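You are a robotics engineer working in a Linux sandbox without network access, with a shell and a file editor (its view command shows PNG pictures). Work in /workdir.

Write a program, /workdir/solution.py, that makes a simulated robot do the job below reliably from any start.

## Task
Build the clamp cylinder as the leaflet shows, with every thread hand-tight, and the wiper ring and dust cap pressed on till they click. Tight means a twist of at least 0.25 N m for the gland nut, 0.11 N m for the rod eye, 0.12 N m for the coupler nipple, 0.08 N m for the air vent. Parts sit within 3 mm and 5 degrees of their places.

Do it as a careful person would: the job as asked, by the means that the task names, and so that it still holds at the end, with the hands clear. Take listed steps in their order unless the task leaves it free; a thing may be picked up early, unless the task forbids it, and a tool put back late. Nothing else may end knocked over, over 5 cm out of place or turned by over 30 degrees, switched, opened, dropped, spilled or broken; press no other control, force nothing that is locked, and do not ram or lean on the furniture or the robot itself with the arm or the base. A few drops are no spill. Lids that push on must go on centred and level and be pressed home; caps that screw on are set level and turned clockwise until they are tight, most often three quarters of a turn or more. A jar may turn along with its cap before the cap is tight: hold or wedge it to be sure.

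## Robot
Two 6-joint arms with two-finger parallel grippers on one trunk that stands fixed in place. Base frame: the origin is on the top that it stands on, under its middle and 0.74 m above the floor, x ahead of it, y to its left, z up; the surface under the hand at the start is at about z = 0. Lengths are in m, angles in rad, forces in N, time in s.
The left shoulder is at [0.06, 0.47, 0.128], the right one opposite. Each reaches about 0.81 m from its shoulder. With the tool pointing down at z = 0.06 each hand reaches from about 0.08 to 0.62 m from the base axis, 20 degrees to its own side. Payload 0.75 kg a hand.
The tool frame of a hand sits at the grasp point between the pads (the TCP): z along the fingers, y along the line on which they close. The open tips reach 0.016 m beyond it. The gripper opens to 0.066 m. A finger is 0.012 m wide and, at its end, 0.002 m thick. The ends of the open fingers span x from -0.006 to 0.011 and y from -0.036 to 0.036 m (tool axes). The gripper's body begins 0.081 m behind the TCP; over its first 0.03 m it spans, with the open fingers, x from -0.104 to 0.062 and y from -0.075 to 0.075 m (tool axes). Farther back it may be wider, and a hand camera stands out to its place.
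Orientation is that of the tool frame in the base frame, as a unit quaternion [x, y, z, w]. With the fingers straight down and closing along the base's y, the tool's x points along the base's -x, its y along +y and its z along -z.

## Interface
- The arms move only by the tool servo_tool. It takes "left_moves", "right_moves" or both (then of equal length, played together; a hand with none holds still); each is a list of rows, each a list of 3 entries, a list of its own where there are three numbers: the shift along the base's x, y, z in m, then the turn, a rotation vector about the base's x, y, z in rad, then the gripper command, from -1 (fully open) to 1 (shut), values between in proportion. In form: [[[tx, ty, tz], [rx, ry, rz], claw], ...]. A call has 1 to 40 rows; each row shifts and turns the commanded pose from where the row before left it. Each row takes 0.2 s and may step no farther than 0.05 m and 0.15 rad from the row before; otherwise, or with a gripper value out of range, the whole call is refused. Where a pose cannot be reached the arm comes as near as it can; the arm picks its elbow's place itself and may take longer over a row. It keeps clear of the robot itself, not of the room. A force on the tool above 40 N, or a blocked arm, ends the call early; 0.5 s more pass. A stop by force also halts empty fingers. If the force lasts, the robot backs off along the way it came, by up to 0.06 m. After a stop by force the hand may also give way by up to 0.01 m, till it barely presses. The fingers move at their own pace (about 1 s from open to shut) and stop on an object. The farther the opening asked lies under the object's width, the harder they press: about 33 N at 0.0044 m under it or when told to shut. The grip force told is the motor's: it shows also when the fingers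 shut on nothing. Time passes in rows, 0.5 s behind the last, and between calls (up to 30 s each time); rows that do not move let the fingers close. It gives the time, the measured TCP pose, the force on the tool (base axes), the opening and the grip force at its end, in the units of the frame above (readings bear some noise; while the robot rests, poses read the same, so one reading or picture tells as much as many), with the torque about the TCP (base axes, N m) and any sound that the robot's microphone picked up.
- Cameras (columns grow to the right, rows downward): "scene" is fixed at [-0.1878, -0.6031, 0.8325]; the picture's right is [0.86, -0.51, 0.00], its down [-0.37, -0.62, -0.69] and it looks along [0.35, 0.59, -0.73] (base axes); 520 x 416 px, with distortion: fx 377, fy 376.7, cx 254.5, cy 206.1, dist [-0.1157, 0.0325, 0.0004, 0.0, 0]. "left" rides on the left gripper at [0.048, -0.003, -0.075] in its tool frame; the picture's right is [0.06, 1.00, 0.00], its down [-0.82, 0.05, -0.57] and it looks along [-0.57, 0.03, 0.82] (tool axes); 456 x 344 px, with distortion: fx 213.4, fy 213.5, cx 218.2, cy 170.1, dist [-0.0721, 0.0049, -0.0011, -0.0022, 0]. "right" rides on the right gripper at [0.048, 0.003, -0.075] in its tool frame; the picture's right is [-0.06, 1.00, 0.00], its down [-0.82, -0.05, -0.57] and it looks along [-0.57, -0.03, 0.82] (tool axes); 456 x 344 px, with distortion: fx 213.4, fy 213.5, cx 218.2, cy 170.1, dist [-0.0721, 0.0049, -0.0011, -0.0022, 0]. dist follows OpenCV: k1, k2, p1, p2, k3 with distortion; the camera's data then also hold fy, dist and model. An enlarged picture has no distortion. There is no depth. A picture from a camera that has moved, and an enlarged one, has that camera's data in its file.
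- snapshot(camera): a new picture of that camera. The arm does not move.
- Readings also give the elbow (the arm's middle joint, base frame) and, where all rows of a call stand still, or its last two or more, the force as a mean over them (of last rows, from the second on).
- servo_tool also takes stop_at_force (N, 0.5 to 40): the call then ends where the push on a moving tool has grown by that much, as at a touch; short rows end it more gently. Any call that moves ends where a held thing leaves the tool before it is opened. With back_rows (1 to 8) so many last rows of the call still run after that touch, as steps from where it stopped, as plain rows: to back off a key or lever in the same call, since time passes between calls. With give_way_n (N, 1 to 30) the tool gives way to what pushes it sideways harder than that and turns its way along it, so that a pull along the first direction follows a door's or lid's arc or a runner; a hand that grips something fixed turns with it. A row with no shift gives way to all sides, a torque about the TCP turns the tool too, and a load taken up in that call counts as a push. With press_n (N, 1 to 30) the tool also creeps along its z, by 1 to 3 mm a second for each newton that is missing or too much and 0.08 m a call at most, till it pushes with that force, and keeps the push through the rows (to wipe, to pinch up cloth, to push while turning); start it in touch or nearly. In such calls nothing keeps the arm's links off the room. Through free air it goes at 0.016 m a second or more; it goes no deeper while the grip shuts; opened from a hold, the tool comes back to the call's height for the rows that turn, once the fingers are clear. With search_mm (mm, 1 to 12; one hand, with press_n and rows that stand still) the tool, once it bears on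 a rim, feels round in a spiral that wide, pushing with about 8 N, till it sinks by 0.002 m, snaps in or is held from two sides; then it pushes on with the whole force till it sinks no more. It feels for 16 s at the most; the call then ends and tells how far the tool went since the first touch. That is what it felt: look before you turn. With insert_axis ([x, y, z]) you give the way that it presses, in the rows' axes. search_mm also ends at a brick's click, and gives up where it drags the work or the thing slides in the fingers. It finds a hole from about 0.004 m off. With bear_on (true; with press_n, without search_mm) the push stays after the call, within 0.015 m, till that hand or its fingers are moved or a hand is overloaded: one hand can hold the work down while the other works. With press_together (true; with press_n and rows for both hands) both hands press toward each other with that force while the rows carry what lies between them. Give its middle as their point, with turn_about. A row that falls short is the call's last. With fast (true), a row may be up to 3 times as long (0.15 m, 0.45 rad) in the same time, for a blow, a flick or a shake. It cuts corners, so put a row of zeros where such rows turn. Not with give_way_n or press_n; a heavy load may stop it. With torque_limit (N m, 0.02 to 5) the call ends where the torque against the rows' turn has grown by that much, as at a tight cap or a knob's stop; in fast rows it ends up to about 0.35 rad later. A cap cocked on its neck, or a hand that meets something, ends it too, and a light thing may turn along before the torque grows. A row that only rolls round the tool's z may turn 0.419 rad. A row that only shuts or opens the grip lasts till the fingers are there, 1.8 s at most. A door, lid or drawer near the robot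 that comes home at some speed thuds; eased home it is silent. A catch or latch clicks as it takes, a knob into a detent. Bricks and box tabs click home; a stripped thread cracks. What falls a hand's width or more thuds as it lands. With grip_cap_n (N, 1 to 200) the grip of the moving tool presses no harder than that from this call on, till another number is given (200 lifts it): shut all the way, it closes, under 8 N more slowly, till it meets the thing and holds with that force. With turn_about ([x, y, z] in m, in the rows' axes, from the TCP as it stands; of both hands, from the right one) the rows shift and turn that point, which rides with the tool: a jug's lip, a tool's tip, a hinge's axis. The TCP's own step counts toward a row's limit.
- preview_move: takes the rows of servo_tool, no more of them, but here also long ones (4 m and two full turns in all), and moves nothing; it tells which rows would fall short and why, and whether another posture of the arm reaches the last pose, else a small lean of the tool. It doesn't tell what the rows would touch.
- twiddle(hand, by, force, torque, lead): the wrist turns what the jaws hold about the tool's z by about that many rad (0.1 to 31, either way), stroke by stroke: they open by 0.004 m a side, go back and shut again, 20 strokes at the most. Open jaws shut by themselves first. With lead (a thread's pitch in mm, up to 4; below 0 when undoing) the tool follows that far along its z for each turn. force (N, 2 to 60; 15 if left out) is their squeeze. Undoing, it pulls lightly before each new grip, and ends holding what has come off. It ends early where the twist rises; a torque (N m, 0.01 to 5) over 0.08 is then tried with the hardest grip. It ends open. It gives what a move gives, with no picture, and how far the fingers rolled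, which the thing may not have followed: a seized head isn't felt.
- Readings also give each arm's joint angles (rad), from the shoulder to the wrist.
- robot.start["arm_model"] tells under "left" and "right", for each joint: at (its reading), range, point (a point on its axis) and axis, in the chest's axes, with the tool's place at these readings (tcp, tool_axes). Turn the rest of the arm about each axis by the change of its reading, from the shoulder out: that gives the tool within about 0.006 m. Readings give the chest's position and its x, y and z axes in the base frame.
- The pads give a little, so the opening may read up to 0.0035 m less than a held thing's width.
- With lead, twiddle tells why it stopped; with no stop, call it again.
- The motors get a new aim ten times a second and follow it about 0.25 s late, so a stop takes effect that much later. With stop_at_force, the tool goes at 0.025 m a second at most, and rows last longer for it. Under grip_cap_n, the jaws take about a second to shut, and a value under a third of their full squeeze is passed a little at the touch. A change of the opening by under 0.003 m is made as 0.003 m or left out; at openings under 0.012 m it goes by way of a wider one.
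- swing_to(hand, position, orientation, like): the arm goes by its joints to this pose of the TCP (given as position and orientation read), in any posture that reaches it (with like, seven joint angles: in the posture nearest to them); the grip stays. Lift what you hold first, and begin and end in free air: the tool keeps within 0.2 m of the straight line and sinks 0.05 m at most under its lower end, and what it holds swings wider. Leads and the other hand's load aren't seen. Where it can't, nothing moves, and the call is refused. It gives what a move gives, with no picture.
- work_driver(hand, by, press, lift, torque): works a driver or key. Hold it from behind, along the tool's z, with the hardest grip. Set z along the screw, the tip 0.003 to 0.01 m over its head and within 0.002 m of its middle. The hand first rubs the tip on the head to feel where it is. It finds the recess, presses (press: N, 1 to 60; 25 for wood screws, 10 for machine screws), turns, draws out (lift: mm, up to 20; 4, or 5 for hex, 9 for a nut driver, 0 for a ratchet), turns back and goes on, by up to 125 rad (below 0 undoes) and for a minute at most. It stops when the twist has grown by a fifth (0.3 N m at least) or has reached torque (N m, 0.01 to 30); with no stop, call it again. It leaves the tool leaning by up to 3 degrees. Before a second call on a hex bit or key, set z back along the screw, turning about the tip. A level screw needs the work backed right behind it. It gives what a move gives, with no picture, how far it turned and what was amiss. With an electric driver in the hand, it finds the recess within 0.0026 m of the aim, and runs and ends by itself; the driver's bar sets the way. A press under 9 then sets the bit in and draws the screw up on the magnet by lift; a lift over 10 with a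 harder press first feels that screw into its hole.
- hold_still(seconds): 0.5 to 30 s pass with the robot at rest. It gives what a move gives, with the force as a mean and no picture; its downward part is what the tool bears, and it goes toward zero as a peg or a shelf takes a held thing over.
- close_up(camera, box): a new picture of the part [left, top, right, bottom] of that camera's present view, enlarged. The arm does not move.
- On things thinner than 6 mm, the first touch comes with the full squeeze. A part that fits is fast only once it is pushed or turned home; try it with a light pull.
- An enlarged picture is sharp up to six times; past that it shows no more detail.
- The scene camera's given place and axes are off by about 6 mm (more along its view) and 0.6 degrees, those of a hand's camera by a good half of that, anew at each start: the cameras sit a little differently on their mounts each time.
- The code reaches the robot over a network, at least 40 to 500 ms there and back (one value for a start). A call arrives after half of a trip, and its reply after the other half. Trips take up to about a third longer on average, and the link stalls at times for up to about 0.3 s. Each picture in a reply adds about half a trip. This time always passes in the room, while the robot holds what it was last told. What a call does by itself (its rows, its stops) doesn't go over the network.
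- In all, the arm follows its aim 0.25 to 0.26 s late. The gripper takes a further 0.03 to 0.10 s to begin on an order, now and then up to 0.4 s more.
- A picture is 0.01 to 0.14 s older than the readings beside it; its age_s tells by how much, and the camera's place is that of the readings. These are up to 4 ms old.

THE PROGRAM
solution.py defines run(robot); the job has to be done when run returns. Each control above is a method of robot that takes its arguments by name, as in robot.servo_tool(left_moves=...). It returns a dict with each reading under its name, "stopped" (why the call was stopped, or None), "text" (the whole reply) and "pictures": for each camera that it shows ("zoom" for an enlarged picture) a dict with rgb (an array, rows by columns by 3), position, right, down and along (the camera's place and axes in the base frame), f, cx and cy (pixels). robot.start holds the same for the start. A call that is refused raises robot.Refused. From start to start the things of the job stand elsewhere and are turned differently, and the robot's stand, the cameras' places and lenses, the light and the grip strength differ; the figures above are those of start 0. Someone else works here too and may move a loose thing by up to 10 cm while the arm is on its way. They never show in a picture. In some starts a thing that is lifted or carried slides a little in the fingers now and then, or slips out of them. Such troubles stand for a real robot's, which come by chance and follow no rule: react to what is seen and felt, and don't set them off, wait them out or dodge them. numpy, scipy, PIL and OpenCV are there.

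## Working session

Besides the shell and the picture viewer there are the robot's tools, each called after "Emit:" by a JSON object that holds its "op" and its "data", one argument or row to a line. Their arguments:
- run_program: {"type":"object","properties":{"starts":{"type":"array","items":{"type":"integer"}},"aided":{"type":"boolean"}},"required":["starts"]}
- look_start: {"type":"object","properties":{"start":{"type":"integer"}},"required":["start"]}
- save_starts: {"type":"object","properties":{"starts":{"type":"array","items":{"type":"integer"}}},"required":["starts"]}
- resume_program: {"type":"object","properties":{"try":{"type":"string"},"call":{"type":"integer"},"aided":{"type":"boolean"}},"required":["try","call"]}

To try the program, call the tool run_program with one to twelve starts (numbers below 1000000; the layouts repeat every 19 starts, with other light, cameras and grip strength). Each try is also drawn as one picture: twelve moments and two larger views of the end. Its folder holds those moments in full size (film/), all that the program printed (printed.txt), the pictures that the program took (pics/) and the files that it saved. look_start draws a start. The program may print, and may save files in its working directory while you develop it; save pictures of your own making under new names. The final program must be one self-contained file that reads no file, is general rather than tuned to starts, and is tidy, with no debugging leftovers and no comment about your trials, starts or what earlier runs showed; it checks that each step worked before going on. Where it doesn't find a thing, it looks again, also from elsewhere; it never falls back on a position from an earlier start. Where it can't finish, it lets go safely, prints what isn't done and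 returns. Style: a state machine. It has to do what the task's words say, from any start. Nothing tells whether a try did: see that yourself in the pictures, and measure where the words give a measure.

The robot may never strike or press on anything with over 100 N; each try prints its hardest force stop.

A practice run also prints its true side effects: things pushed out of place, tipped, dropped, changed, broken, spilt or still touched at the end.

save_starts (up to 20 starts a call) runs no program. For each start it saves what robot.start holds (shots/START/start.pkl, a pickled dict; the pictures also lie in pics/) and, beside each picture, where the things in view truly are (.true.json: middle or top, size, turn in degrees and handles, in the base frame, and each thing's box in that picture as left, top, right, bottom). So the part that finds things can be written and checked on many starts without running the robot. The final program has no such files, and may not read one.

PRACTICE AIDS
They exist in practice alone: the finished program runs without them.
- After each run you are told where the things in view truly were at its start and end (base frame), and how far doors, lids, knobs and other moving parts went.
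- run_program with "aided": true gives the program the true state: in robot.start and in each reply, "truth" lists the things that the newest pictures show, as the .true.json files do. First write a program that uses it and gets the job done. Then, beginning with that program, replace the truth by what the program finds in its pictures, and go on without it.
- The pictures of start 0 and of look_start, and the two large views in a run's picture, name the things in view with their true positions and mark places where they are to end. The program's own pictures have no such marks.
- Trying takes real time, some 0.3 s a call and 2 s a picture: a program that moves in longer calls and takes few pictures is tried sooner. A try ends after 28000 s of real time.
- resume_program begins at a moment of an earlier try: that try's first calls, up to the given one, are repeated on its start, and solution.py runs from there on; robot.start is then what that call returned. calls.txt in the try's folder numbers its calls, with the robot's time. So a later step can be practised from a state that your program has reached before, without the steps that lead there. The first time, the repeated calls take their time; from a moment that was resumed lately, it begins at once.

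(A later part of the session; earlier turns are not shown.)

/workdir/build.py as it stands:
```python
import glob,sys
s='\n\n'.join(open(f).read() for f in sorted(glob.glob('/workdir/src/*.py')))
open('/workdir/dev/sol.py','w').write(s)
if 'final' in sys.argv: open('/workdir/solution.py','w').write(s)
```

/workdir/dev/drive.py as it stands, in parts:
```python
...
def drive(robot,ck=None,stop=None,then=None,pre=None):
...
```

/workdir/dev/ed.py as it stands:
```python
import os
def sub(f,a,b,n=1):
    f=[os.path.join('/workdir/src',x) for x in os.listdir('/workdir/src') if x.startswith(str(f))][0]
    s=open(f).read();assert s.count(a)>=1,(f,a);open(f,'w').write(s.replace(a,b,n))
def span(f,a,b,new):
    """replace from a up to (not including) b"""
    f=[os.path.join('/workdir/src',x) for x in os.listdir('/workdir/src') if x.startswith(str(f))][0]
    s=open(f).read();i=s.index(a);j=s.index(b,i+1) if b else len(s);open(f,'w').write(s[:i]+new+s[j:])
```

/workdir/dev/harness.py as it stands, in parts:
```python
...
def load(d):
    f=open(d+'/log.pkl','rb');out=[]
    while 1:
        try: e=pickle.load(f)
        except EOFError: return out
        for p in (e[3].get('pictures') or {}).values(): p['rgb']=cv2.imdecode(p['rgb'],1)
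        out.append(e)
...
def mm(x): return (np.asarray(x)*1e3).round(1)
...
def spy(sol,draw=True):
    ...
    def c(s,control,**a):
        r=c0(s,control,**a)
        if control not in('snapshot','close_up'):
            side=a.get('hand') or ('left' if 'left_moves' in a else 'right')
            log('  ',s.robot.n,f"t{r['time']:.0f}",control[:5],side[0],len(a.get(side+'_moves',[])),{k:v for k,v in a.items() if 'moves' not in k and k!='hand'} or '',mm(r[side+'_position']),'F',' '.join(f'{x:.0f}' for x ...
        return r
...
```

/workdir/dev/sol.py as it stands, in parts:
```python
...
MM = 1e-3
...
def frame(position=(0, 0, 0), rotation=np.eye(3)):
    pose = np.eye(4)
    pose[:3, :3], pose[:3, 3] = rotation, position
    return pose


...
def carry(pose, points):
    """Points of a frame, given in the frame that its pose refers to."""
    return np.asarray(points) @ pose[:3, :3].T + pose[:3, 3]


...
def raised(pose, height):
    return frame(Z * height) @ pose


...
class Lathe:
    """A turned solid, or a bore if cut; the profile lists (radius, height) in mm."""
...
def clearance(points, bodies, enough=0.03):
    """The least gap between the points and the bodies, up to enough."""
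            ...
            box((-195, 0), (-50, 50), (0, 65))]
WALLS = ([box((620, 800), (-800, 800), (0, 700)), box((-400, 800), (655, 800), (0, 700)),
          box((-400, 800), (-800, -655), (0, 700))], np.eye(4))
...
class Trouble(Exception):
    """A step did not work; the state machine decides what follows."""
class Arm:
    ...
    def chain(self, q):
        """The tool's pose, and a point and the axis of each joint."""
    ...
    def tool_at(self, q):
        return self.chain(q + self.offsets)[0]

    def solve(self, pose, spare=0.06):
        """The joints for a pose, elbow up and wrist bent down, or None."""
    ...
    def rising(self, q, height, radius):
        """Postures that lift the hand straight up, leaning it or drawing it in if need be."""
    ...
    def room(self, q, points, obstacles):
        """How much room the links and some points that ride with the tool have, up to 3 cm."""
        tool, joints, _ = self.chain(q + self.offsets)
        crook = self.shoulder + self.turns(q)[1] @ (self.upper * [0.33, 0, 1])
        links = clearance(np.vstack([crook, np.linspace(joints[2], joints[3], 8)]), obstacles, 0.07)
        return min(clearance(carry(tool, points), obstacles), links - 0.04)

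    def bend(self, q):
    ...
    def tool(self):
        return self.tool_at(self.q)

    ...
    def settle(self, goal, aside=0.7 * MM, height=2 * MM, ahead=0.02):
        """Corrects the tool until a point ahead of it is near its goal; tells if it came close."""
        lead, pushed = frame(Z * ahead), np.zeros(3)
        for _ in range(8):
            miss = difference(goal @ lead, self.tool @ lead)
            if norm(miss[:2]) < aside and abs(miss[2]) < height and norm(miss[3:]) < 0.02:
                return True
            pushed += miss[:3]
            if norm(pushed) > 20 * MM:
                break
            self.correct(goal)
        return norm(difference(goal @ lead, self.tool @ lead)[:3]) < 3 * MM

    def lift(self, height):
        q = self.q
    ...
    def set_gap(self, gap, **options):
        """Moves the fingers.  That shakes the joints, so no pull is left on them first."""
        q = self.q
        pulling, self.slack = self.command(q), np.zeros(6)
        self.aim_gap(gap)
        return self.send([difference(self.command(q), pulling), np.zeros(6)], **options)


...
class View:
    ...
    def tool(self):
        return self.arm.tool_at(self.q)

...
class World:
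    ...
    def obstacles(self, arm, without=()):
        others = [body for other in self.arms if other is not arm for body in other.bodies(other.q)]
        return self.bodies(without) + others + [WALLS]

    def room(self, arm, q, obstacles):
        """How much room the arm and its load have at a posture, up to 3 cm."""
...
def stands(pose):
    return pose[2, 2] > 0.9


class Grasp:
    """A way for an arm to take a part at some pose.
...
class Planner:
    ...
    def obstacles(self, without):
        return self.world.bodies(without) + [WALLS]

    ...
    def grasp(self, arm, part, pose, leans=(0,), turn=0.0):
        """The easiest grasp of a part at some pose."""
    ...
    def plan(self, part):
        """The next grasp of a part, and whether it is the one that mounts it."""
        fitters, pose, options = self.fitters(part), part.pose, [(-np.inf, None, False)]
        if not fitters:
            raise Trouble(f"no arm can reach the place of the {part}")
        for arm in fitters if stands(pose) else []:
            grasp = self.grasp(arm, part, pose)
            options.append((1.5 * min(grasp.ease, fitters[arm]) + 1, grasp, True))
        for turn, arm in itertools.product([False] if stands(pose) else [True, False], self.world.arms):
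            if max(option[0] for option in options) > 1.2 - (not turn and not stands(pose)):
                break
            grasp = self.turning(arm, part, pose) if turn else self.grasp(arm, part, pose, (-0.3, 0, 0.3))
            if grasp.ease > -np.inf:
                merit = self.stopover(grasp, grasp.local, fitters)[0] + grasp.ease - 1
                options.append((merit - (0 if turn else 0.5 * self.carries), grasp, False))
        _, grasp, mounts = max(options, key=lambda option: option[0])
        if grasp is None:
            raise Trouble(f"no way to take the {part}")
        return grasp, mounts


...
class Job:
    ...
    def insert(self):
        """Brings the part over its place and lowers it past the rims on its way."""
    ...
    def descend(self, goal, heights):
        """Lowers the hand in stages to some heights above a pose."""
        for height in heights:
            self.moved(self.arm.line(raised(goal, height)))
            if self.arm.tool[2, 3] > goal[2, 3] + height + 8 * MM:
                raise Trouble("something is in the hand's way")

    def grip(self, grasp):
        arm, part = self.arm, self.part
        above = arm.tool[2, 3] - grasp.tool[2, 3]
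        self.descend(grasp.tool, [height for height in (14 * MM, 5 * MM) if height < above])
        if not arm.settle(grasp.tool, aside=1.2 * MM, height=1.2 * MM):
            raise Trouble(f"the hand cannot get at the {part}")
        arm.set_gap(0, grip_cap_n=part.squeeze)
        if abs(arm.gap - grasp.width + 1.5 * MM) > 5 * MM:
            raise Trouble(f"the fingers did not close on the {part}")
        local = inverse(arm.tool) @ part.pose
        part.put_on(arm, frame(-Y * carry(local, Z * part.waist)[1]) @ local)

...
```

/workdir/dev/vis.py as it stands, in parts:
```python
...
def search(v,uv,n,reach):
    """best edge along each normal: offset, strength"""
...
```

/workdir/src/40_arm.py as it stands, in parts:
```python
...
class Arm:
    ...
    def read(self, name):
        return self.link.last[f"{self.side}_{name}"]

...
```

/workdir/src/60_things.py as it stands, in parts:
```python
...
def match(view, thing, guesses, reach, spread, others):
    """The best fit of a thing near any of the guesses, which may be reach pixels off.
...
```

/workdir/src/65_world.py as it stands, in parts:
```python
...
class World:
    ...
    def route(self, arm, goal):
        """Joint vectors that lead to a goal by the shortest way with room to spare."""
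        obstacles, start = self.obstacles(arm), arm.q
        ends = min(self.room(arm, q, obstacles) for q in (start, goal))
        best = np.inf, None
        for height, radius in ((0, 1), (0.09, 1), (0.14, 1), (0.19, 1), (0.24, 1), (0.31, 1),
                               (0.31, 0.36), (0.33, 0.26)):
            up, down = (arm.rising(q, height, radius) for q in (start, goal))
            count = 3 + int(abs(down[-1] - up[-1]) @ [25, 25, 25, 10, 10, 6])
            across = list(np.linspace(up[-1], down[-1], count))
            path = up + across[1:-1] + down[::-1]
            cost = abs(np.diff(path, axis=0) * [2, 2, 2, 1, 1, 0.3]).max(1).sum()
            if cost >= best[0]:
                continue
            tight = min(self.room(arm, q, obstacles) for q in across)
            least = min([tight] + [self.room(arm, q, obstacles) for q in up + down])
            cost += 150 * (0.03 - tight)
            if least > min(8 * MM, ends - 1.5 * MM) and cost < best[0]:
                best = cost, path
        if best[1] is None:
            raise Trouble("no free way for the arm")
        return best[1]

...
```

```bash
cd /workdir && cat > /tmp/e2.py <<'EOF'
import sys;sys.path.insert(0,'/workdir/dev')
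from ed import *
sub(30,'WALLS = (','''KEEP_OUT = [Lathe([(96, 0), (109, 40), (100, 80), (94, 120), (80, 160), (70, 195)])]
WALLS = (''')
sub(40,'''        return min(clearance(carry(tool, points), obstacles), links - 0.04)
''','''        # The robot will not take the middle of its hand nearer to the arm's foot than this.
        middle = carry(self.chain(q)[0], points[abs(points[:, 0]) < 36 * MM])
        guarded = clearance(middle, [(KEEP_OUT, frame(self.shoulder * [1, 1, 0]))])
        return min(clearance(carry(tool, points), obstacles), links - 0.04, guarded)
''')
sub(70,'(-0.3, 0, 0.3))','(-0.6, -0.3, 0, 0.3))')
span(80,'    def grip(self, grasp):',"        arm.set_gap(0, grip",'''    def grip(self, grasp):
        arm, part = self.arm, self.part
        above = arm.tool[2, 3] - grasp.tool[2, 3]
        self.descend(grasp.tool, [height for height in (14 * MM, 5 * MM) if height < above])
        aside = 1.2 * MM if part.torque and stands(part.pose) or part.parent else 2 * MM
        if not arm.settle(grasp.tool, aside, 1.2 * MM if grasp.tool[2, 3] < 22 * MM else aside):
            raise Trouble(f"the hand cannot get at the {part}")
''')
sub(40,'[:3]) < 3 * MM\n\n    def lift','[:3]) < aside + 2.5 * MM\n\n    def lift')
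EOF
python3 /tmp/e2.py; python3 build.py; cat dev/t20.py; cat dev/fake.py; cat > dev/t31.py <<'EOF'
import sys,pickle;sys.path.insert(0,'/workdir/dev')
from sol import *
from harness import *
n,job,nm=pickle.load(open('/workdir/runs/038_start18/ck_0550_choose_nut.pkl','rb'))
w=job.world;a=job.arm;p=job.part
g=Grasp(a,p,p.pose,.785);goal=a.solve(raised(g.tool,g.rise));ob=w.obstacles(a)
for q in(a.q,goal):
    print([round(w.room(a,x,ob)*1e3,1) for x in a.rising(q,.24,1)],mm(a.tool_at(a.rising(q,.24,1)[-1])[:3,3]))
EOF
python3 dev/t31.py
```

```text
from lab import *
import sys,time
def world(s):
    w=World(fake(s));T=truth(s)
    for t in w.things:
        if t.name in T:
            P=true_pose(t.name,T[t.name]);t.put_at(t.levelled(P))
    l=T['leaflet'];w.leaflet=frame(np.array(l['centre'])*[1,1,0],rot(Z*np.radians(l['yaw'])))
    return w
for s in map(int,sys.argv[1:] if __name__=="__main__" else []):
    w=world(s);pl=Planner(w);out=[];t0=time.time()
    for p in w.parts:
        if p.pose is None: continue
        o=p.name.split()[-1]+':'
        for k in range(5):
            try: g,m=pl.plan(p)
            except Trouble as e: o+=str(e);break
            o+=g.arm.side[0].upper()+('t' if g.turn else 'l' if g.lean else 'e' if abs(g.local[1,2])>.5 else '')+'%.1f'%g.ease
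            F=pl.fitters(p)
            if m: o+='>%.1f'%F[g.arm];break
            local=g.local
            me,cell,yaw=pl.stopover(g,local,F);p.put_at(p.levelled(pl.laying(g,local,cell,yaw)@local));o+='(%.1f)'%me
        p.put_on(w.base,frame(p.port+Z*p.seat));out.append(o)
    print(s,'%.0fs'%(time.time()-t0),' '.join(out),flush=True)
import pickle,types,numpy as np,json
np.set_printoptions(precision=4,suppress=True,linewidth=200)
def start(s): return pickle.load(open(f'/workdir/shots/{s}/start.pkl','rb'))
def fake(s): return types.SimpleNamespace(start=start(s))
def truth(s):
    T={}
    for c in ['scene','left','right']:
        for t in json.load(open(f'/workdir/shots/{s%19}/pics/000_{c}.true.json'))['things']: T[t['name']]=t
    return T
[np.float64(9.7), np.float64(9.6), np.float64(12.5), np.float64(14.3), np.float64(16.1), 30.0, 30.0] [226.6 -63.2 240. ]
[np.float64(9.2), np.float64(19.6), np.float64(20.7), np.float64(16.3), np.float64(12.8), np.float64(10.2), np.float64(8.4), np.float64(7.2), np.float64(6.6), np.float64(6.5), np.float64(6.9), np.float64(7.8), np.float64(8.7)] [ 154.  -355.8  240. ]
```

```bash
cd /workdir && cat > /tmp/e3.py <<'EOF'
import sys;sys.path.insert(0,'/workdir/dev')
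from ed import *
sub(65,'''            cost += 150 * (0.03 - tight)
            if least > min(8 * MM, ends - 1.5 * MM) and cost < best[0]:''','''            cost += 150 * (0.03 - tight) + 1000 * max(0, min(8 * MM, ends) - least)
            if least > min(2 * MM, ends - 1.5 * MM) and cost < best[0]:''')
EOF
python3 /tmp/e3.py; python3 build.py; cd dev; (python3 t20.py 0 1 2 3 4 5 6 7 8 > /tmp/o1 &) ; python3 t20.py 9 10 11 12 13 14 15 16 17 18 > /tmp/o2; sleep 5; cat /tmp/o1 /tmp/o2
```

```text
0 13s vent:Rt0.7(1.3)L0.9>0.9 nipple:Rt0.6(0.9)L0.9>0.5 cap:R1.0(1.4)L0.9>1.0 rod:L1.0>1.0 tube:L0.7>1.0 spring:L1.0>1.0 bush:L1.0>1.0 nut:R1.0(1.3)L0.9>0.9 ring:L1.0>1.0 eye:Rt0.6(1.3)L1.0>0.9
1 23s vent:R0.9(0.1)Rt0.7(1.3)R1.0>0.9 nipple:Lt0.7(1.2)R1.0>0.8 cap:R1.0>0.7 rod:L1.0(0.8)R0.3>1.0 tube:R1.0>1.0 spring:L0.9(1.4)R1.0>1.0 bush:L1.0(1.4)R1.0>1.0 seal:L1.0(1.4)R1.0>1.0 nut:R1.0>0.9 ring:R1.0>1.0 eye:R0.9(0.1)Rt0.7(1.3)R0.9>0.9
2 35s vent:R1.0(0.1)Rt0.7(1.3)R1.0>0.9 nipple:Rt0.2(1.3)R1.0>0.9 cap:Rl0.9(1.5)R1.0>1.0 rod:Ll0.9(0.5)R0.2>1.0 tube:L1.0(0.7)R0.3>1.0 spring:L1.0(0.8)R0.4>1.0 bush:L1.0(1.1)R0.6>1.0 seal:R0.8>1.0 nut:R1.0>0.9 ring:R1.0>1.0 eye:Rl0.8(0.1)Rt0.7(1.3)R0.9>0.9
3 19s vent:Rt0.7(1.2)R1.0>0.8 nipple:R-0.3(0.1)Lt0.7(1.1)L0.9>0.7 cap:R1.0(1.4)L1.0>1.0 rod:L1.0>1.0 tube:L1.0>1.0 spring:L1.0>1.0 bush:L1.0>1.0 seal:L0.4>1.0 nut:L0.9>0.9 ring:R1.0(1.4)L1.0>1.0 eye:Rl0.7(0.0)Lt0.7(1.3)L1.0>0.9
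4 17s vent:Lt0.3(1.3)L0.9>0.9 nipple:Rl0.3(-0.1)Lt0.6(0.9)L1.0>0.5 cap:R1.0(1.2)L0.8>1.0 rod:L1.0>1.0 tube:L1.0>1.0 spring:L1.0>1.0 bush:L1.0>1.0 seal:L1.0>1.0 nut:L1.0>0.9 ring:R1.0(1.5)L1.0>1.0 eye:Rl0.3(0.0)Lt0.7(1.3)L1.0>0.9
5 20s vent:R1.0(-0.1)Lt0.5(0.6)L1.0>0.2 nipple:Rt0.7(1.3)L0.9>0.9 cap:L0.3>1.0 rod:Ll0.9(1.5)L1.0>1.0 tube:L1.0>1.0 spring:L0.9>1.0 bush:L1.0>1.0 seal:L1.0>1.0 nut:R1.0(1.4)L1.0>0.9 ring:R0.9(1.4)L1.0>1.0 eye:Rt0.7(1.3)L0.9>0.9
6 26s vent:R0.9(0.1)Rt0.7(1.3)R1.0>0.9 nipple:Rl-0.6(0.1)Rt0.7(1.3)R1.0>0.9 cap:R1.0>1.0 rod:Ll0.8(1.4)R1.0>1.0 tube:L0.9(1.4)R0.9>1.0 spring:L1.0(1.4)R1.0>1.0 bush:L1.0(1.4)R1.0>1.0 seal:R0.8>1.0 nut:R1.0>0.9 ring:R1.0>1.0 eye:Rt0.6(1.3)R0.9>0.9
7 25s vent:R0.8(0.2)Rt0.7(1.4)R1.0>0.9 nipple:R0.9(0.2)Rt0.7(1.4)R1.0>0.9 cap:R0.4>1.0 rod:L1.0(1.4)R0.9>1.0 tube:L1.0(1.2)R0.9>1.0 spring:L1.0(1.4)R0.9>1.0 bush:L1.0(1.2)R0.9>1.0 seal:R0.4>1.0 nut:R0.9>0.9 ring:R1.0>1.0 eye:Rt0.7(1.3)R0.9>0.9
8 15s vent:Rt0.6(1.3)L1.0>0.9 nipple:Rt0.4(1.3)L1.0>0.9 cap:L1.0>1.0 rod:L1.0>1.0 tube:L0.9>1.0 spring:L1.0>1.0 bush:L1.0>1.0 seal:L1.0>1.0 nut:L1.0>0.9 ring:R1.0(1.5)L1.0>1.0 eye:R0.8(0.1)Lt0.7(1.3)L1.0>0.9
9 43s vent:Rl0.8(0.2)Rt0.7(1.3)R1.0>0.9 nipple:L-0.4(0.1)Lt0.7(1.3)L0.9>0.9 cap:R1.0>0.8 rod:L1.0>-0.1 tube:L1.0>0.2 spring:L1.0>-0.1 bush:L1.0>0.1 seal:L1.0>0.3 nut:R1.0>0.4 ring:R1.0>0.5 eye:R0.9(0.1)Rt0.7(0.4)R0.9>0.0
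10 43s vent:R1.0(-0.1)R1.0(-0.1)R1.0(-0.1)R1.0(-0.1)R1.0(-0.1) nipple:R0.9(0.1)Rt0.7(1.3)R1.0>0.9 cap:R1.0>1.0 rod:L1.0>0.8 tube:L1.0>0.9 spring:L1.0>0.8 bush:L0.2>0.9 seal:L0.9>1.0 nut:R1.0(1.3)L0.8>0.9 ring:R1.0(1.2)L0.8>1.0 eye:Rt-0.3(0.9)L0.9>0.7
11 32s vent:Rl-1.0(0.2)Rt0.7(1.0)R1.0>0.6 nipple:R0.9(0.1)Rt0.7(1.3)R1.0>0.9 cap:Rl0.8(1.5)R1.0>1.0 rod:L1.0(1.1)R0.7>1.0 tube:L1.0(1.5)R1.0>1.0 spring:L1.0(1.1)R0.6>1.0 bush:L1.0(1.5)R1.0>1.0 seal:L1.0(1.2)R0.7>1.0 nut:R1.0>0.9 ring:R0.9>1.0 eye:R0.9(0.1)Rt0.7(1.3)R1.0>0.9
12 25s vent:Rt0.6(1.1)R1.0>0.7 nipple:Rl-0.1(0.0)Rt0.7(1.3)R0.9>0.9 cap:R1.0>1.0 rod:R1.0>0.9 tube:L1.0>0.9 spring:L1.0>0.8 bush:L1.0>0.9 seal:L0.9>1.0 nut:R0.9>0.9 ring:R1.0>1.0 eye:R0.9(0.1)Rt0.7(1.2)R1.0>0.8
13 14s vent:Rt0.6(1.3)R1.0>0.9 nipple:Lt0.6(1.3)L1.0>0.9 cap:R1.0>1.0 rod:L1.0>0.3 tube:L0.5>0.5 bush:L0.2>0.4 seal:L1.0>0.6 nut:R0.9>0.7 ring:R0.9>0.8 eye:Rt0.7(0.9)R0.9>0.5
14 24s vent:L0.4(0.1)Lt0.7(1.3)L1.0>0.9 nipple:Rt0.7(1.1)L0.9>0.9 cap:L0.9>1.0 rod:Ll0.5(1.4)L1.0>1.0 tube:L1.0>1.0 spring:L1.0>1.0 bush:L1.0>1.0 seal:L1.0>1.0 nut:R1.0(1.1)L0.6>0.9 ring:L1.0>1.0 eye:R1.0(-0.2)Rt0.6(1.3)L0.9>0.9
15 23s vent:L0.7(0.1)Lt0.6(0.9)L0.9>0.5 nipple:Rt0.6(1.2)R1.0>0.7 rod:R1.0>0.7 tube:Ll0.8(1.2)R1.0>0.8 spring:L1.0(1.2)R1.0>0.7 bush:L1.0(1.2)R1.0>0.8 seal:L1.0(1.3)R1.0>0.9 nut:R1.0>0.8 ring:R0.9>0.9 eye:Rt0.7(1.0)R0.9>0.6
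16 21s vent:R1.0(0.1)Rt0.7(1.3)L0.9>0.9 nipple:Rl0.7(-0.1)Lt0.7(1.3)L0.9>0.9 cap:R1.0(1.4)L1.0>1.0 rod:L0.2>1.0 tube:L0.4>1.0 spring:L1.0>1.0 bush:L1.0>1.0 seal:L1.0>1.0 nut:L1.0>0.9 ring:R1.0(1.5)L1.0>1.0 eye:Lt0.7(1.3)L0.9>0.9
17 27s vent:Rl0.7(0.1)Rt0.7(1.3)R0.9>0.9 nipple:L0.7(0.0)Lt0.6(1.3)L0.9>0.9 rod:R0.8>1.0 tube:L1.0(1.4)R1.0>1.0 spring:L1.0(1.4)R1.0>1.0 bush:L1.0(1.4)R1.0>1.0 seal:L1.0(1.4)R1.0>1.0 nut:R0.9>0.9 ring:R1.0>1.0 eye:Lt0.6(1.2)R0.8>0.9
18 23s vent:Rt0.7(1.4)R1.0>0.9 nipple:L0.9(-0.1)Rt0.4(1.3)R0.9>0.9 cap:R1.0>1.0 rod:R0.8>1.0 tube:L1.0(1.4)R0.9>1.0 spring:L1.0(1.4)R1.0>1.0 bush:L1.0(1.4)R1.0>1.0 seal:L1.0(1.3)R0.9>1.0 nut:R0.7>0.9 ring:R0.8>1.0 eye:Rt0.6(1.2)R0.8>0.9
```

```bash
cd /workdir && cat > solution.py <<'EOF'
import sys; sys.path.insert(0,'/workdir/dev')
from drive import *
def run(robot):
    drive(robot)
EOF
sed -i "s/and k not in('time','text','pictures','truth')/and k not in('time','text','pictures','truth','stops so far','heard')/; s/'chest','pictures','stopped')))\[:300\]/'chest','pictures','stopped','stops')) or 'out of reach' in l)[:300]/" dev/harness.py
```

```text
(no output)
```

Emit:
{"op": "run_program", "data": {
  "starts": [18,10,11,4]
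}}

```text
start 18: the program ran to its end; ended at 1794 s after 1165 calls; force stops 0; side effects: none; picture: runs/042_start18/film.png
truly, at the start (base frame, m): cylinder body middle [0.237, -0.069, 0.056], turned -25.0 degrees; piston rod middle [0.085, 0.034, 0.08], turned 169.0 degrees; stop tube middle [0.286, 0.18, 0.015], turned -157.0 degrees; return spring middle [0.303, 0.082, 0.027], turned 64.0 degrees; guide bush middle [0.219, 0.198, 0.011], turned -122.0 degrees; rod seal middle [0.179, 0.105, 0.004], turned -89.0 degrees; coupler nipple middle [0.232, 0.107, 0.011], turned -32.0 degrees; air vent middle [0.255, -0.388, 0.009], turned 174.0 degrees; dust cap middle [0.338, -0.187, 0.011], turned 115.0 degrees; gland nut middle [0.145, -0.355, 0.02], turned 26.0 degrees; wiper ring middle [0.09, -0.068, 0.006], turned -103.0 degrees; rod eye middle [0.219, -0.215, 0.011], turned 35.0 degrees; leaflet middle [0.483, 0.087, 0.133], turned -80.0 degrees; fitting holder middle [0.1, -0.225, 0.01], turned -90.0 degrees
truly, at the end (base frame, m): cylinder body middle [0.236, -0.071, 0.056], turned -26.0 degrees; piston rod middle [0.225, -0.067, 0.104], turned -124.0 degrees; rod seal middle [0.225, -0.067, 0.124], turned 5.0 degrees; coupler nipple middle [0.292, -0.098, 0.063], turned -83.0 degrees; air vent middle [0.171, -0.04, 0.095], turned 179.0 degrees; dust cap middle [0.292, -0.098, 0.076], turned 129.0 degrees; gland nut middle [0.225, -0.066, 0.119], turned -178.0 degrees; wiper ring middle [0.225, -0.066, 0.139], turned 150.0 degrees; rod eye middle [0.225, -0.067, 0.195], turned -102.0 degrees; fitting holder middle [0.1, -0.225, 0.01], turned -90.0 degrees
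set_down: stopped in row 1 (right hand): the held thing left the tool; the commanded pose is now the measured one
regrip: something is in the hand's way
Not done: rod eye

start 10: the program ran to its end; ended at 592 s after 380 calls; force stops 0; side effects: none; picture: runs/042_start10/film.png
truly, at the start (base frame, m): cylinder body middle [0.217, 0.006, 0.056], turned -89.0 degrees; piston rod middle [0.222, 0.146, 0.08], turned 176.0 degrees; stop tube middle [0.087, 0.164, 0.015], turned 129.0 degrees; return spring middle [0.172, 0.371, 0.027], turned 107.0 degrees; guide bush middle [0.299, -0.049, 0.011], turned 89.0 degrees; rod seal middle [0.121, -0.048, 0.004], turned 141.0 degrees; coupler nipple middle [0.096, -0.103, 0.011], turned 107.0 degrees; air vent middle [0.273, -0.387, 0.009], turned 112.0 degrees; dust cap middle [0.317, -0.176, 0.011], turned -98.0 degrees; gland nut middle [0.13, -0.338, 0.02], turned 80.0 degrees; wiper ring middle [0.226, -0.198, 0.006], turned 82.0 degrees; rod eye middle [0.233, -0.125, 0.011], turned -57.0 degrees; leaflet middle [0.453, 0.107, 0.133], turned -95.0 degrees; fitting holder middle [0.1, -0.225, 0.01], turned -90.0 degrees
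truly, at the end (base frame, m): cylinder body middle [0.217, 0.006, 0.056], turned -90.0 degrees; piston rod middle [0.222, 0.146, 0.08], turned 176.0 degrees; stop tube middle [0.087, 0.164, 0.015], turned 129.0 degrees; return spring middle [0.172, 0.371, 0.027], turned 107.0 degrees; guide bush middle [0.299, -0.049, 0.011], turned 89.0 degrees; rod seal middle [0.121, -0.048, 0.004], turned 141.0 degrees; coupler nipple middle [0.096, -0.103, 0.011], turned 107.0 degrees; air vent middle [0.217, 0.077, 0.095], turned -151.0 degrees; dust cap middle [0.317, -0.176, 0.011], turned -98.0 degrees; gland nut middle [0.13, -0.338, 0.02], turned 80.0 degrees; wiper ring middle [0.226, -0.198, 0.006], turned 82.0 degrees; rod eye middle [0.233, -0.125, 0.011], turned -57.0 degrees; fitting holder middle [0.1, -0.225, 0.01], turned -90.0 degrees; leaflet middle [0.453, 0.107, 0.133], turned -95.0 degrees
pick: the air vent is not where it was
Not done: air vent, coupler nipple, dust cap, piston rod, stop tube, return spring, guide bush, rod seal, gland nut, wiper ring, rod eye

start 11: the program ran to its end; ended at 1942 s after 1278 calls; force stops 0; side effects: none; picture: runs/042_start11/film.png
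truly, at the start (base frame, m): cylinder body middle [0.085, -0.115, 0.056], turned 11.0 degrees; piston rod middle [0.201, 0.15, 0.08], turned 157.0 degrees; stop tube middle [-0.034, 0.263, 0.015], turned -55.0 degrees; return spring middle [0.28, 0.207, 0.027], turned -59.0 degrees; guide bush middle [-0.007, 0.153, 0.011], turned 108.0 degrees; rod seal middle [0.113, 0.236, 0.004], turned 63.0 degrees; coupler nipple middle [0.251, -0.124, 0.011], turned -59.0 degrees; air vent middle [0.014, -0.344, 0.009], turned 100.0 degrees; dust cap middle [0.083, -0.346, 0.011], turned 6.0 degrees; gland nut middle [0.142, -0.218, 0.02], turned 11.0 degrees; wiper ring middle [0.101, 0.06, 0.006], turned -119.0 degrees; rod eye middle [0.322, -0.173, 0.011], turned 91.0 degrees; leaflet middle [0.449, 0.12, 0.133], turned -86.0 degrees; fitting holder middle [-0.005, -0.279, 0.01], turned -108.0 degrees
truly, at the end (base frame, m): cylinder body middle [0.084, -0.113, 0.056], turned 8.0 degrees; piston rod middle [0.073, -0.114, 0.104], turned -72.0 degrees; return spring middle [0.074, -0.115, 0.071], turned -37.0 degrees; guide bush middle [0.073, -0.115, 0.109], turned -163.0 degrees; rod seal middle [0.073, -0.114, 0.124], turned -151.0 degrees; coupler nipple middle [0.146, -0.104, 0.063], turned 178.0 degrees; air vent middle [0.014, -0.123, 0.095], turned -53.0 degrees; dust cap middle [0.146, -0.104, 0.076], turned 21.0 degrees; gland nut middle [0.073, -0.114, 0.119], turned -178.0 degrees; wiper ring middle [0.073, -0.114, 0.139], turned -90.0 degrees; rod eye middle [0.073, -0.114, 0.195], turned 10.0 degrees; leaflet middle [0.449, 0.12, 0.133], turned -86.0 degrees
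pick: the coupler nipple is not where it was
pick: the fingers did not close on the return spring
pick: the fingers did not close on the return spring
pick: the fingers did not close on the return spring
pick: the fingers did not close on the return spring
pick: the fingers did not close on the return spring
pick: the fingers did not close on the return spring
Not done: rod eye

start 4: the program ran to its end; ended at 1441 s after 822 calls; force stops 1, the hardest at 53 N; side effects: none; picture: runs/042_start4/film.png
truly, at the start (base frame, m): cylinder body middle [0.048, 0.177, 0.056], turned -81.0 degrees; piston rod middle [0.307, 0.1, 0.08], turned -133.0 degrees; stop tube middle [0.226, 0.18, 0.015], turned -12.0 degrees; return spring middle [0.244, 0.312, 0.027], turned 4.0 degrees; guide bush middle [0.148, 0.28, 0.011], turned 10.0 degrees; rod seal middle [0.185, -0.028, 0.004], turned 64.0 degrees; coupler nipple middle [0.194, -0.444, 0.011], turned -144.0 degrees; air vent middle [0.233, -0.074, 0.009], turned -91.0 degrees; dust cap middle [0.324, -0.259, 0.011], turned -84.0 degrees; gland nut middle [0.273, -0.002, 0.02], turned -167.0 degrees; wiper ring middle [0.388, -0.315, 0.006], turned -151.0 degrees; rod eye middle [0.13, -0.345, 0.011], turned -103.0 degrees; leaflet middle [0.484, 0.212, 0.133], turned -86.0 degrees; fitting holder middle [0.1, -0.225, 0.01], turned -90.0 degrees
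truly, at the end (base frame, m): cylinder body middle [0.025, 0.173, 0.056], turned -78.0 degrees; piston rod middle [0.023, 0.184, 0.104], turned -154.0 degrees; coupler nipple middle [0.038, 0.112, 0.063], turned -42.0 degrees; air vent middle [0.01, 0.243, 0.095], turned -42.0 degrees; dust cap middle [0.038, 0.112, 0.076], turned -53.0 degrees; gland nut middle [0.023, 0.184, 0.119], turned -44.0 degrees; wiper ring middle [0.388, -0.315, 0.006], turned -151.0 degrees; rod eye middle [0.13, -0.345, 0.011], turned -103.0 degrees; leaflet middle [0.484, 0.212, 0.133], turned -86.0 degrees; fitting holder middle [0.1, -0.225, 0.01], turned -90.0 degrees
regrip: stopped in row 6 (left hand): the force on the tool passed its limit at 53 N (the readings are from after the stop); the commanded pose is now the measured one
screw: stopped in row 23 (left hand): the held thing left the tool; the commanded pose is now the measured one
choose: the gland nut is nowhere to be seen
choose: the gland nut is nowhere to be seen
choose: the gland nut is nowhere to be seen
Not done: gland nut, wiper ring, rod eye
```

```bash
cd /workdir && cat > dev/summ.py <<'EOF'
import sys,re,glob
def summ(d,only=None):
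    L=open(d+'/dbg.txt').read().split('\n');out={};cur=None;st=''
    for i,l in enumerate(L):
        m=re.match(r'== (\w+) (.*) call (\d+) t(\d+)',l)
        if m:
            st,cur=m[1],m[2].split()[-1];o=out.setdefault(cur,[f'@{m[3]}'])
            if st in('pick','set_down','insert','recover','align'): o.append({'pick':'P','set_down':'D','insert':'I','recover':'REC','align':'A'}[st])
            continue
        if cur is None: continue
        if l.startswith('!!'): o.append('!'+l[11:70].replace('stopped in row','r'))
        elif 'MOUNTED' in l:
            m=re.search(r'(True|False) e \[(.*?)\] n .*?\] \[(.*?)\]',l);e=[float(x) for x in m[2].split(',')][1:] or [0]
            o.append(f"m{m[3].split()[2]}({max(e):.2f})"[:].replace('0.','.',0)+('' if m[1]=='True' else 'X'))
        elif 'HELD' in l and 'False' in l: o.append('heldX')
        elif 'search_mm' in l: o.append('S')
        elif 'snap' in l: o.append('snap'+re.search(r"press_n': (\d+)",l)[1] if 'press_n' in l else 'snap?')
        elif 'crack' in l or 'thud' in l: o.append('<'+l.split('heard')[1][:12]+'>')
        elif 'torque grew' in l: o.append('T')
        elif st=='screw' and re.search(r'servo \w 1 ',l) and 'torque_limit' not in l: o.append(re.search(r'Tz (\S+)',l)[1])
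        elif 'settled False' in l: o.append('sX')
        if 'out of reach' in l: o.append('oor')
    for k,v in out.items():
        if not only or k in only: print(' ',k,' '.join(v))
for r in sys.argv[1].split(','):
    for d in sorted(glob.glob(f'/workdir/runs/{r}*')):
        print(d[14:]);summ(d,sys.argv[2:])
EOF
python3 dev/summ.py 042
```

```text
042_start10
  vent @0 P !pick the air vent is not where it was REC P D P D P I m84.3(0.71) m83.9(0.67) m83.6(0.74) m83.3(0.72) m83.(0.72) m82.9(0.70) m82.5(0.72) m82.3(0.71) m82.2(0.72) m81.8(0.71) m82.(0.70) m81.7(0.73) m81.5(0.70) m81.3(0.72) m81.(0.73) m80.8(0.73) m80.4(0.72) m80.4(0.74) m80.(0.72) m80.2(0.76) m80.(0.74) m79.7(0.71)
042_start11
  vent @0 P D P D P I m81.8(0.74) m81.5(0.75) m80.9(0.74) m80.6(0.74) m80.4(0.75) m80.(0.74) m79.6(0.76) m79.3(0.75) m78.8(0.75) m78.5(0.77) m78.(0.73) T 0.26 0.24 0.25 0.25 0.26 0.26 0.31 A m77.9(0.68)
  nipple @244 P !pick the coupler nipple is not where it was REC P D P D P I m46.3(0.43) m45.2(0.40) m44.3(0.40) m45.(0.40) T 0.44 0.56 A m43.9(0.40)
  cap @369 P D P I snap15 m65.(0.81)
  rod @408 P D P I m23.8(0.64)
  tube @460 P D P I m44.(0.60)
  spring @504 P !pick the fingers did not close on the return spring REC P !pick the fingers did not close on the return spring REC P !pick the fingers did not close on the return spring REC P !pick the fingers did not close on the return spring REC P !pick the fingers did not close on the return spring REC P !pick the fingers did not close on the return spring REC P D P I m45.2(0.38)
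  bush @605 P D P I m96.5(0.88)
  seal @656 P D P I m119.5(0.91)
  nut @709 P I m104.(0.83) m102.4(0.82) m101.(0.84) m99.6(0.83) T -0.18 0.43 0.6 0.78 A m99.2(0.79)
  ring @788 P I snap20 m130.6(0.62)
  eye @827 P D P I m175.8(0.55) m175.(0.54) m174.1(0.52) m173.3(0.52) m172.3(0.52) m171.9(0.52) m171.1(0.52) T 0.13 0.27 0.26 0.24 0.3 0.24 0.3 0.3 0.38 A m169.(0.53) A m169.7(0.60) T 0.15 0.35 0.4 A m171.(0.56) T 0.19 0.27 0.41 A m170.2(0.60) T 0.24 0.37 0.45 A m170.(0.46) T 0.17 0.24 0.39 0.34 A m170.2(0.58) T 0.13 0.38 0.36 A m169.6(0.50) T 0.18 0.24 0.38 0.36 A m170.3(0.58) T 0.15 0.25 0.27 0.25 0.39 A m169.6(0.49) T 0.16 0.28 0.22 0.32 0.3 0.28 0.33 A m170.2(0.61) T 0.26 0.29 0.33 A m169.5(0.49) T 0.17 0.34 0.39 A m170.2(0.60) T 0.24 0.26 0.27 0.41 A m169.7(0.51) T 0.15 0.3 0.38 A m169.(0.52) A m170.3(0.60) T 0.11 0.25 0.29 0.48 A m171.1(0.56) T 0.11 0.3 0.37 A m170.2(0.58) T 0.21 0.35 0.4 A m170.6(0.57) T 0.22 0.24 0.28 0.31 0.4 A m170.2(0.60) T 0.16 0.28 0.26 0.39 A m169.5(0.51) T 0.18 0.28 0.28 0.27 0.3 0.41 A m168.9(0.53)
042_start18
  vent @0 P D P I m82.9(0.72) m81.9(0.74) m81.1(0.71) m80.1(0.70) T 0.39 0.53 A m79.7(0.74)
  nipple @154 P D P D heldX !set_down r 1 (right hand): the held thing left REC P D P I m47.4(0.50) m46.3(0.50) m45.(0.48) m43.7(0.47) T 0.06 0.52 0.6 A m43.(0.46)
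  cap @291 P I snap10 m65.(0.76)
  rod @316 P I m24.4(0.62)
  tube @345 P D P I m43.8(0.71)
  spring @399 P D P I m49.2(0.48) !regrip something is in the hand's way REC m45.3(0.49)
  bush @458 P D P I m97.7(0.80)
  seal @504 P D P I m122.6(0.87) m120.(0.86)
  nut @570 P I m104.2(0.82) m102.7(0.83) m101.4(0.85) m100.(0.83) T 0.17 0.61 0.66 A m99.8(0.79)
  ring @660 P I snap20 m131.1(0.69)
  eye @691 P D P I m174.8(0.56) m174.1(0.47) m174.(0.51) m173.2(0.50) m172.8(0.49) m171.3(0.47) m170.1(0.49) T 0.1 0.15 0.33 0.28 0.3 0.27 0.32 0.36 A m169.9(0.53) T 0.2 0.35 0.43 A m171.7(0.54) T 0.26 0.29 0.43 A m170.9(0.57) T 0.21 0.33 0.43 A m170.1(0.52) T 0.16 0.27 0.3 0.32 0.41 A m169.8(0.45) T 0.28 0.41 A m170.(0.47) T 0.14 0.28 0.46 A m169.7(0.50) T 0.19 0.38 0.4 A m170.7(0.60) T 0.18 0.4 0.44 A m171.7(0.53) T 0.2 0.33 0.37 A m169.9(0.55) T 0.25 0.35 A m169.9(0.52) T 0.22 0.39 0.34 A m170.4(0.60) T 0.19 0.34 0.28 0.32 0.38 A m170.8(0.58) T 0.18 0.47 0.43 A m169.9(0.56) T 0.18 0.28 0.42 A m171.4(0.55) T 0.23 0.33 0.37 A m170.1(0.59) T 0.15 0.33 0.42 A m171.1(0.53) T 0.19 0.38 0.44 A m170.(0.57) T 0.15 0.27 0.41 A m170.4(0.55) T 0.17 0.34 0.38 A m170.1(0.48) T 0.18 0.3 0.37 A m170.9(0.57)
042_start4
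  vent @0 P D P I m82.5(0.71) m81.8(0.71) m80.9(0.71) m80.2(0.72) T 0.33 0.37 A m79.4(0.79)
  nipple @173 P heldX D heldX P D P I S m47.5(0.43) m47.4(0.42) m47.(0.42) m46.6(0.42) m45.9(0.38) m45.5(0.41) m45.1(0.39) m44.6(0.36) m43.9(0.42) m43.2(0.43) m43.3(0.42) T 0.15 0.27 0.26 0.31 0.29 0.27 0.29 0.29 0.42 A m43.1(0.48)
  cap @364 P D P I snap15 m65.1(0.81)
  rod @409 P I m24.3(0.71)
  tube @439 P I m43.7(0.69)
  spring @467 P I m54.2(0.51) !regrip r 6 (left hand): the force on the tool  REC m43.5(0.50)
  bush @498 P I m97.9(0.79)
  seal @527 P I m119.9(0.83)
  nut @558 P I m104.2(0.81) m103.2(0.79) m101.6(0.79) m100.3(0.79) T 0.02 0.34 0.4 0.42 0.39 0.27 0.28 0.26 0.26 0.31 0.5 0.53 !screw r 23 (left hand): the held thing left th REC !choose the gland nut is nowhere to be seen REC !choose the gland nut is nowhere to be seen REC !choose the gland nut is nowhere to be seen REC
```

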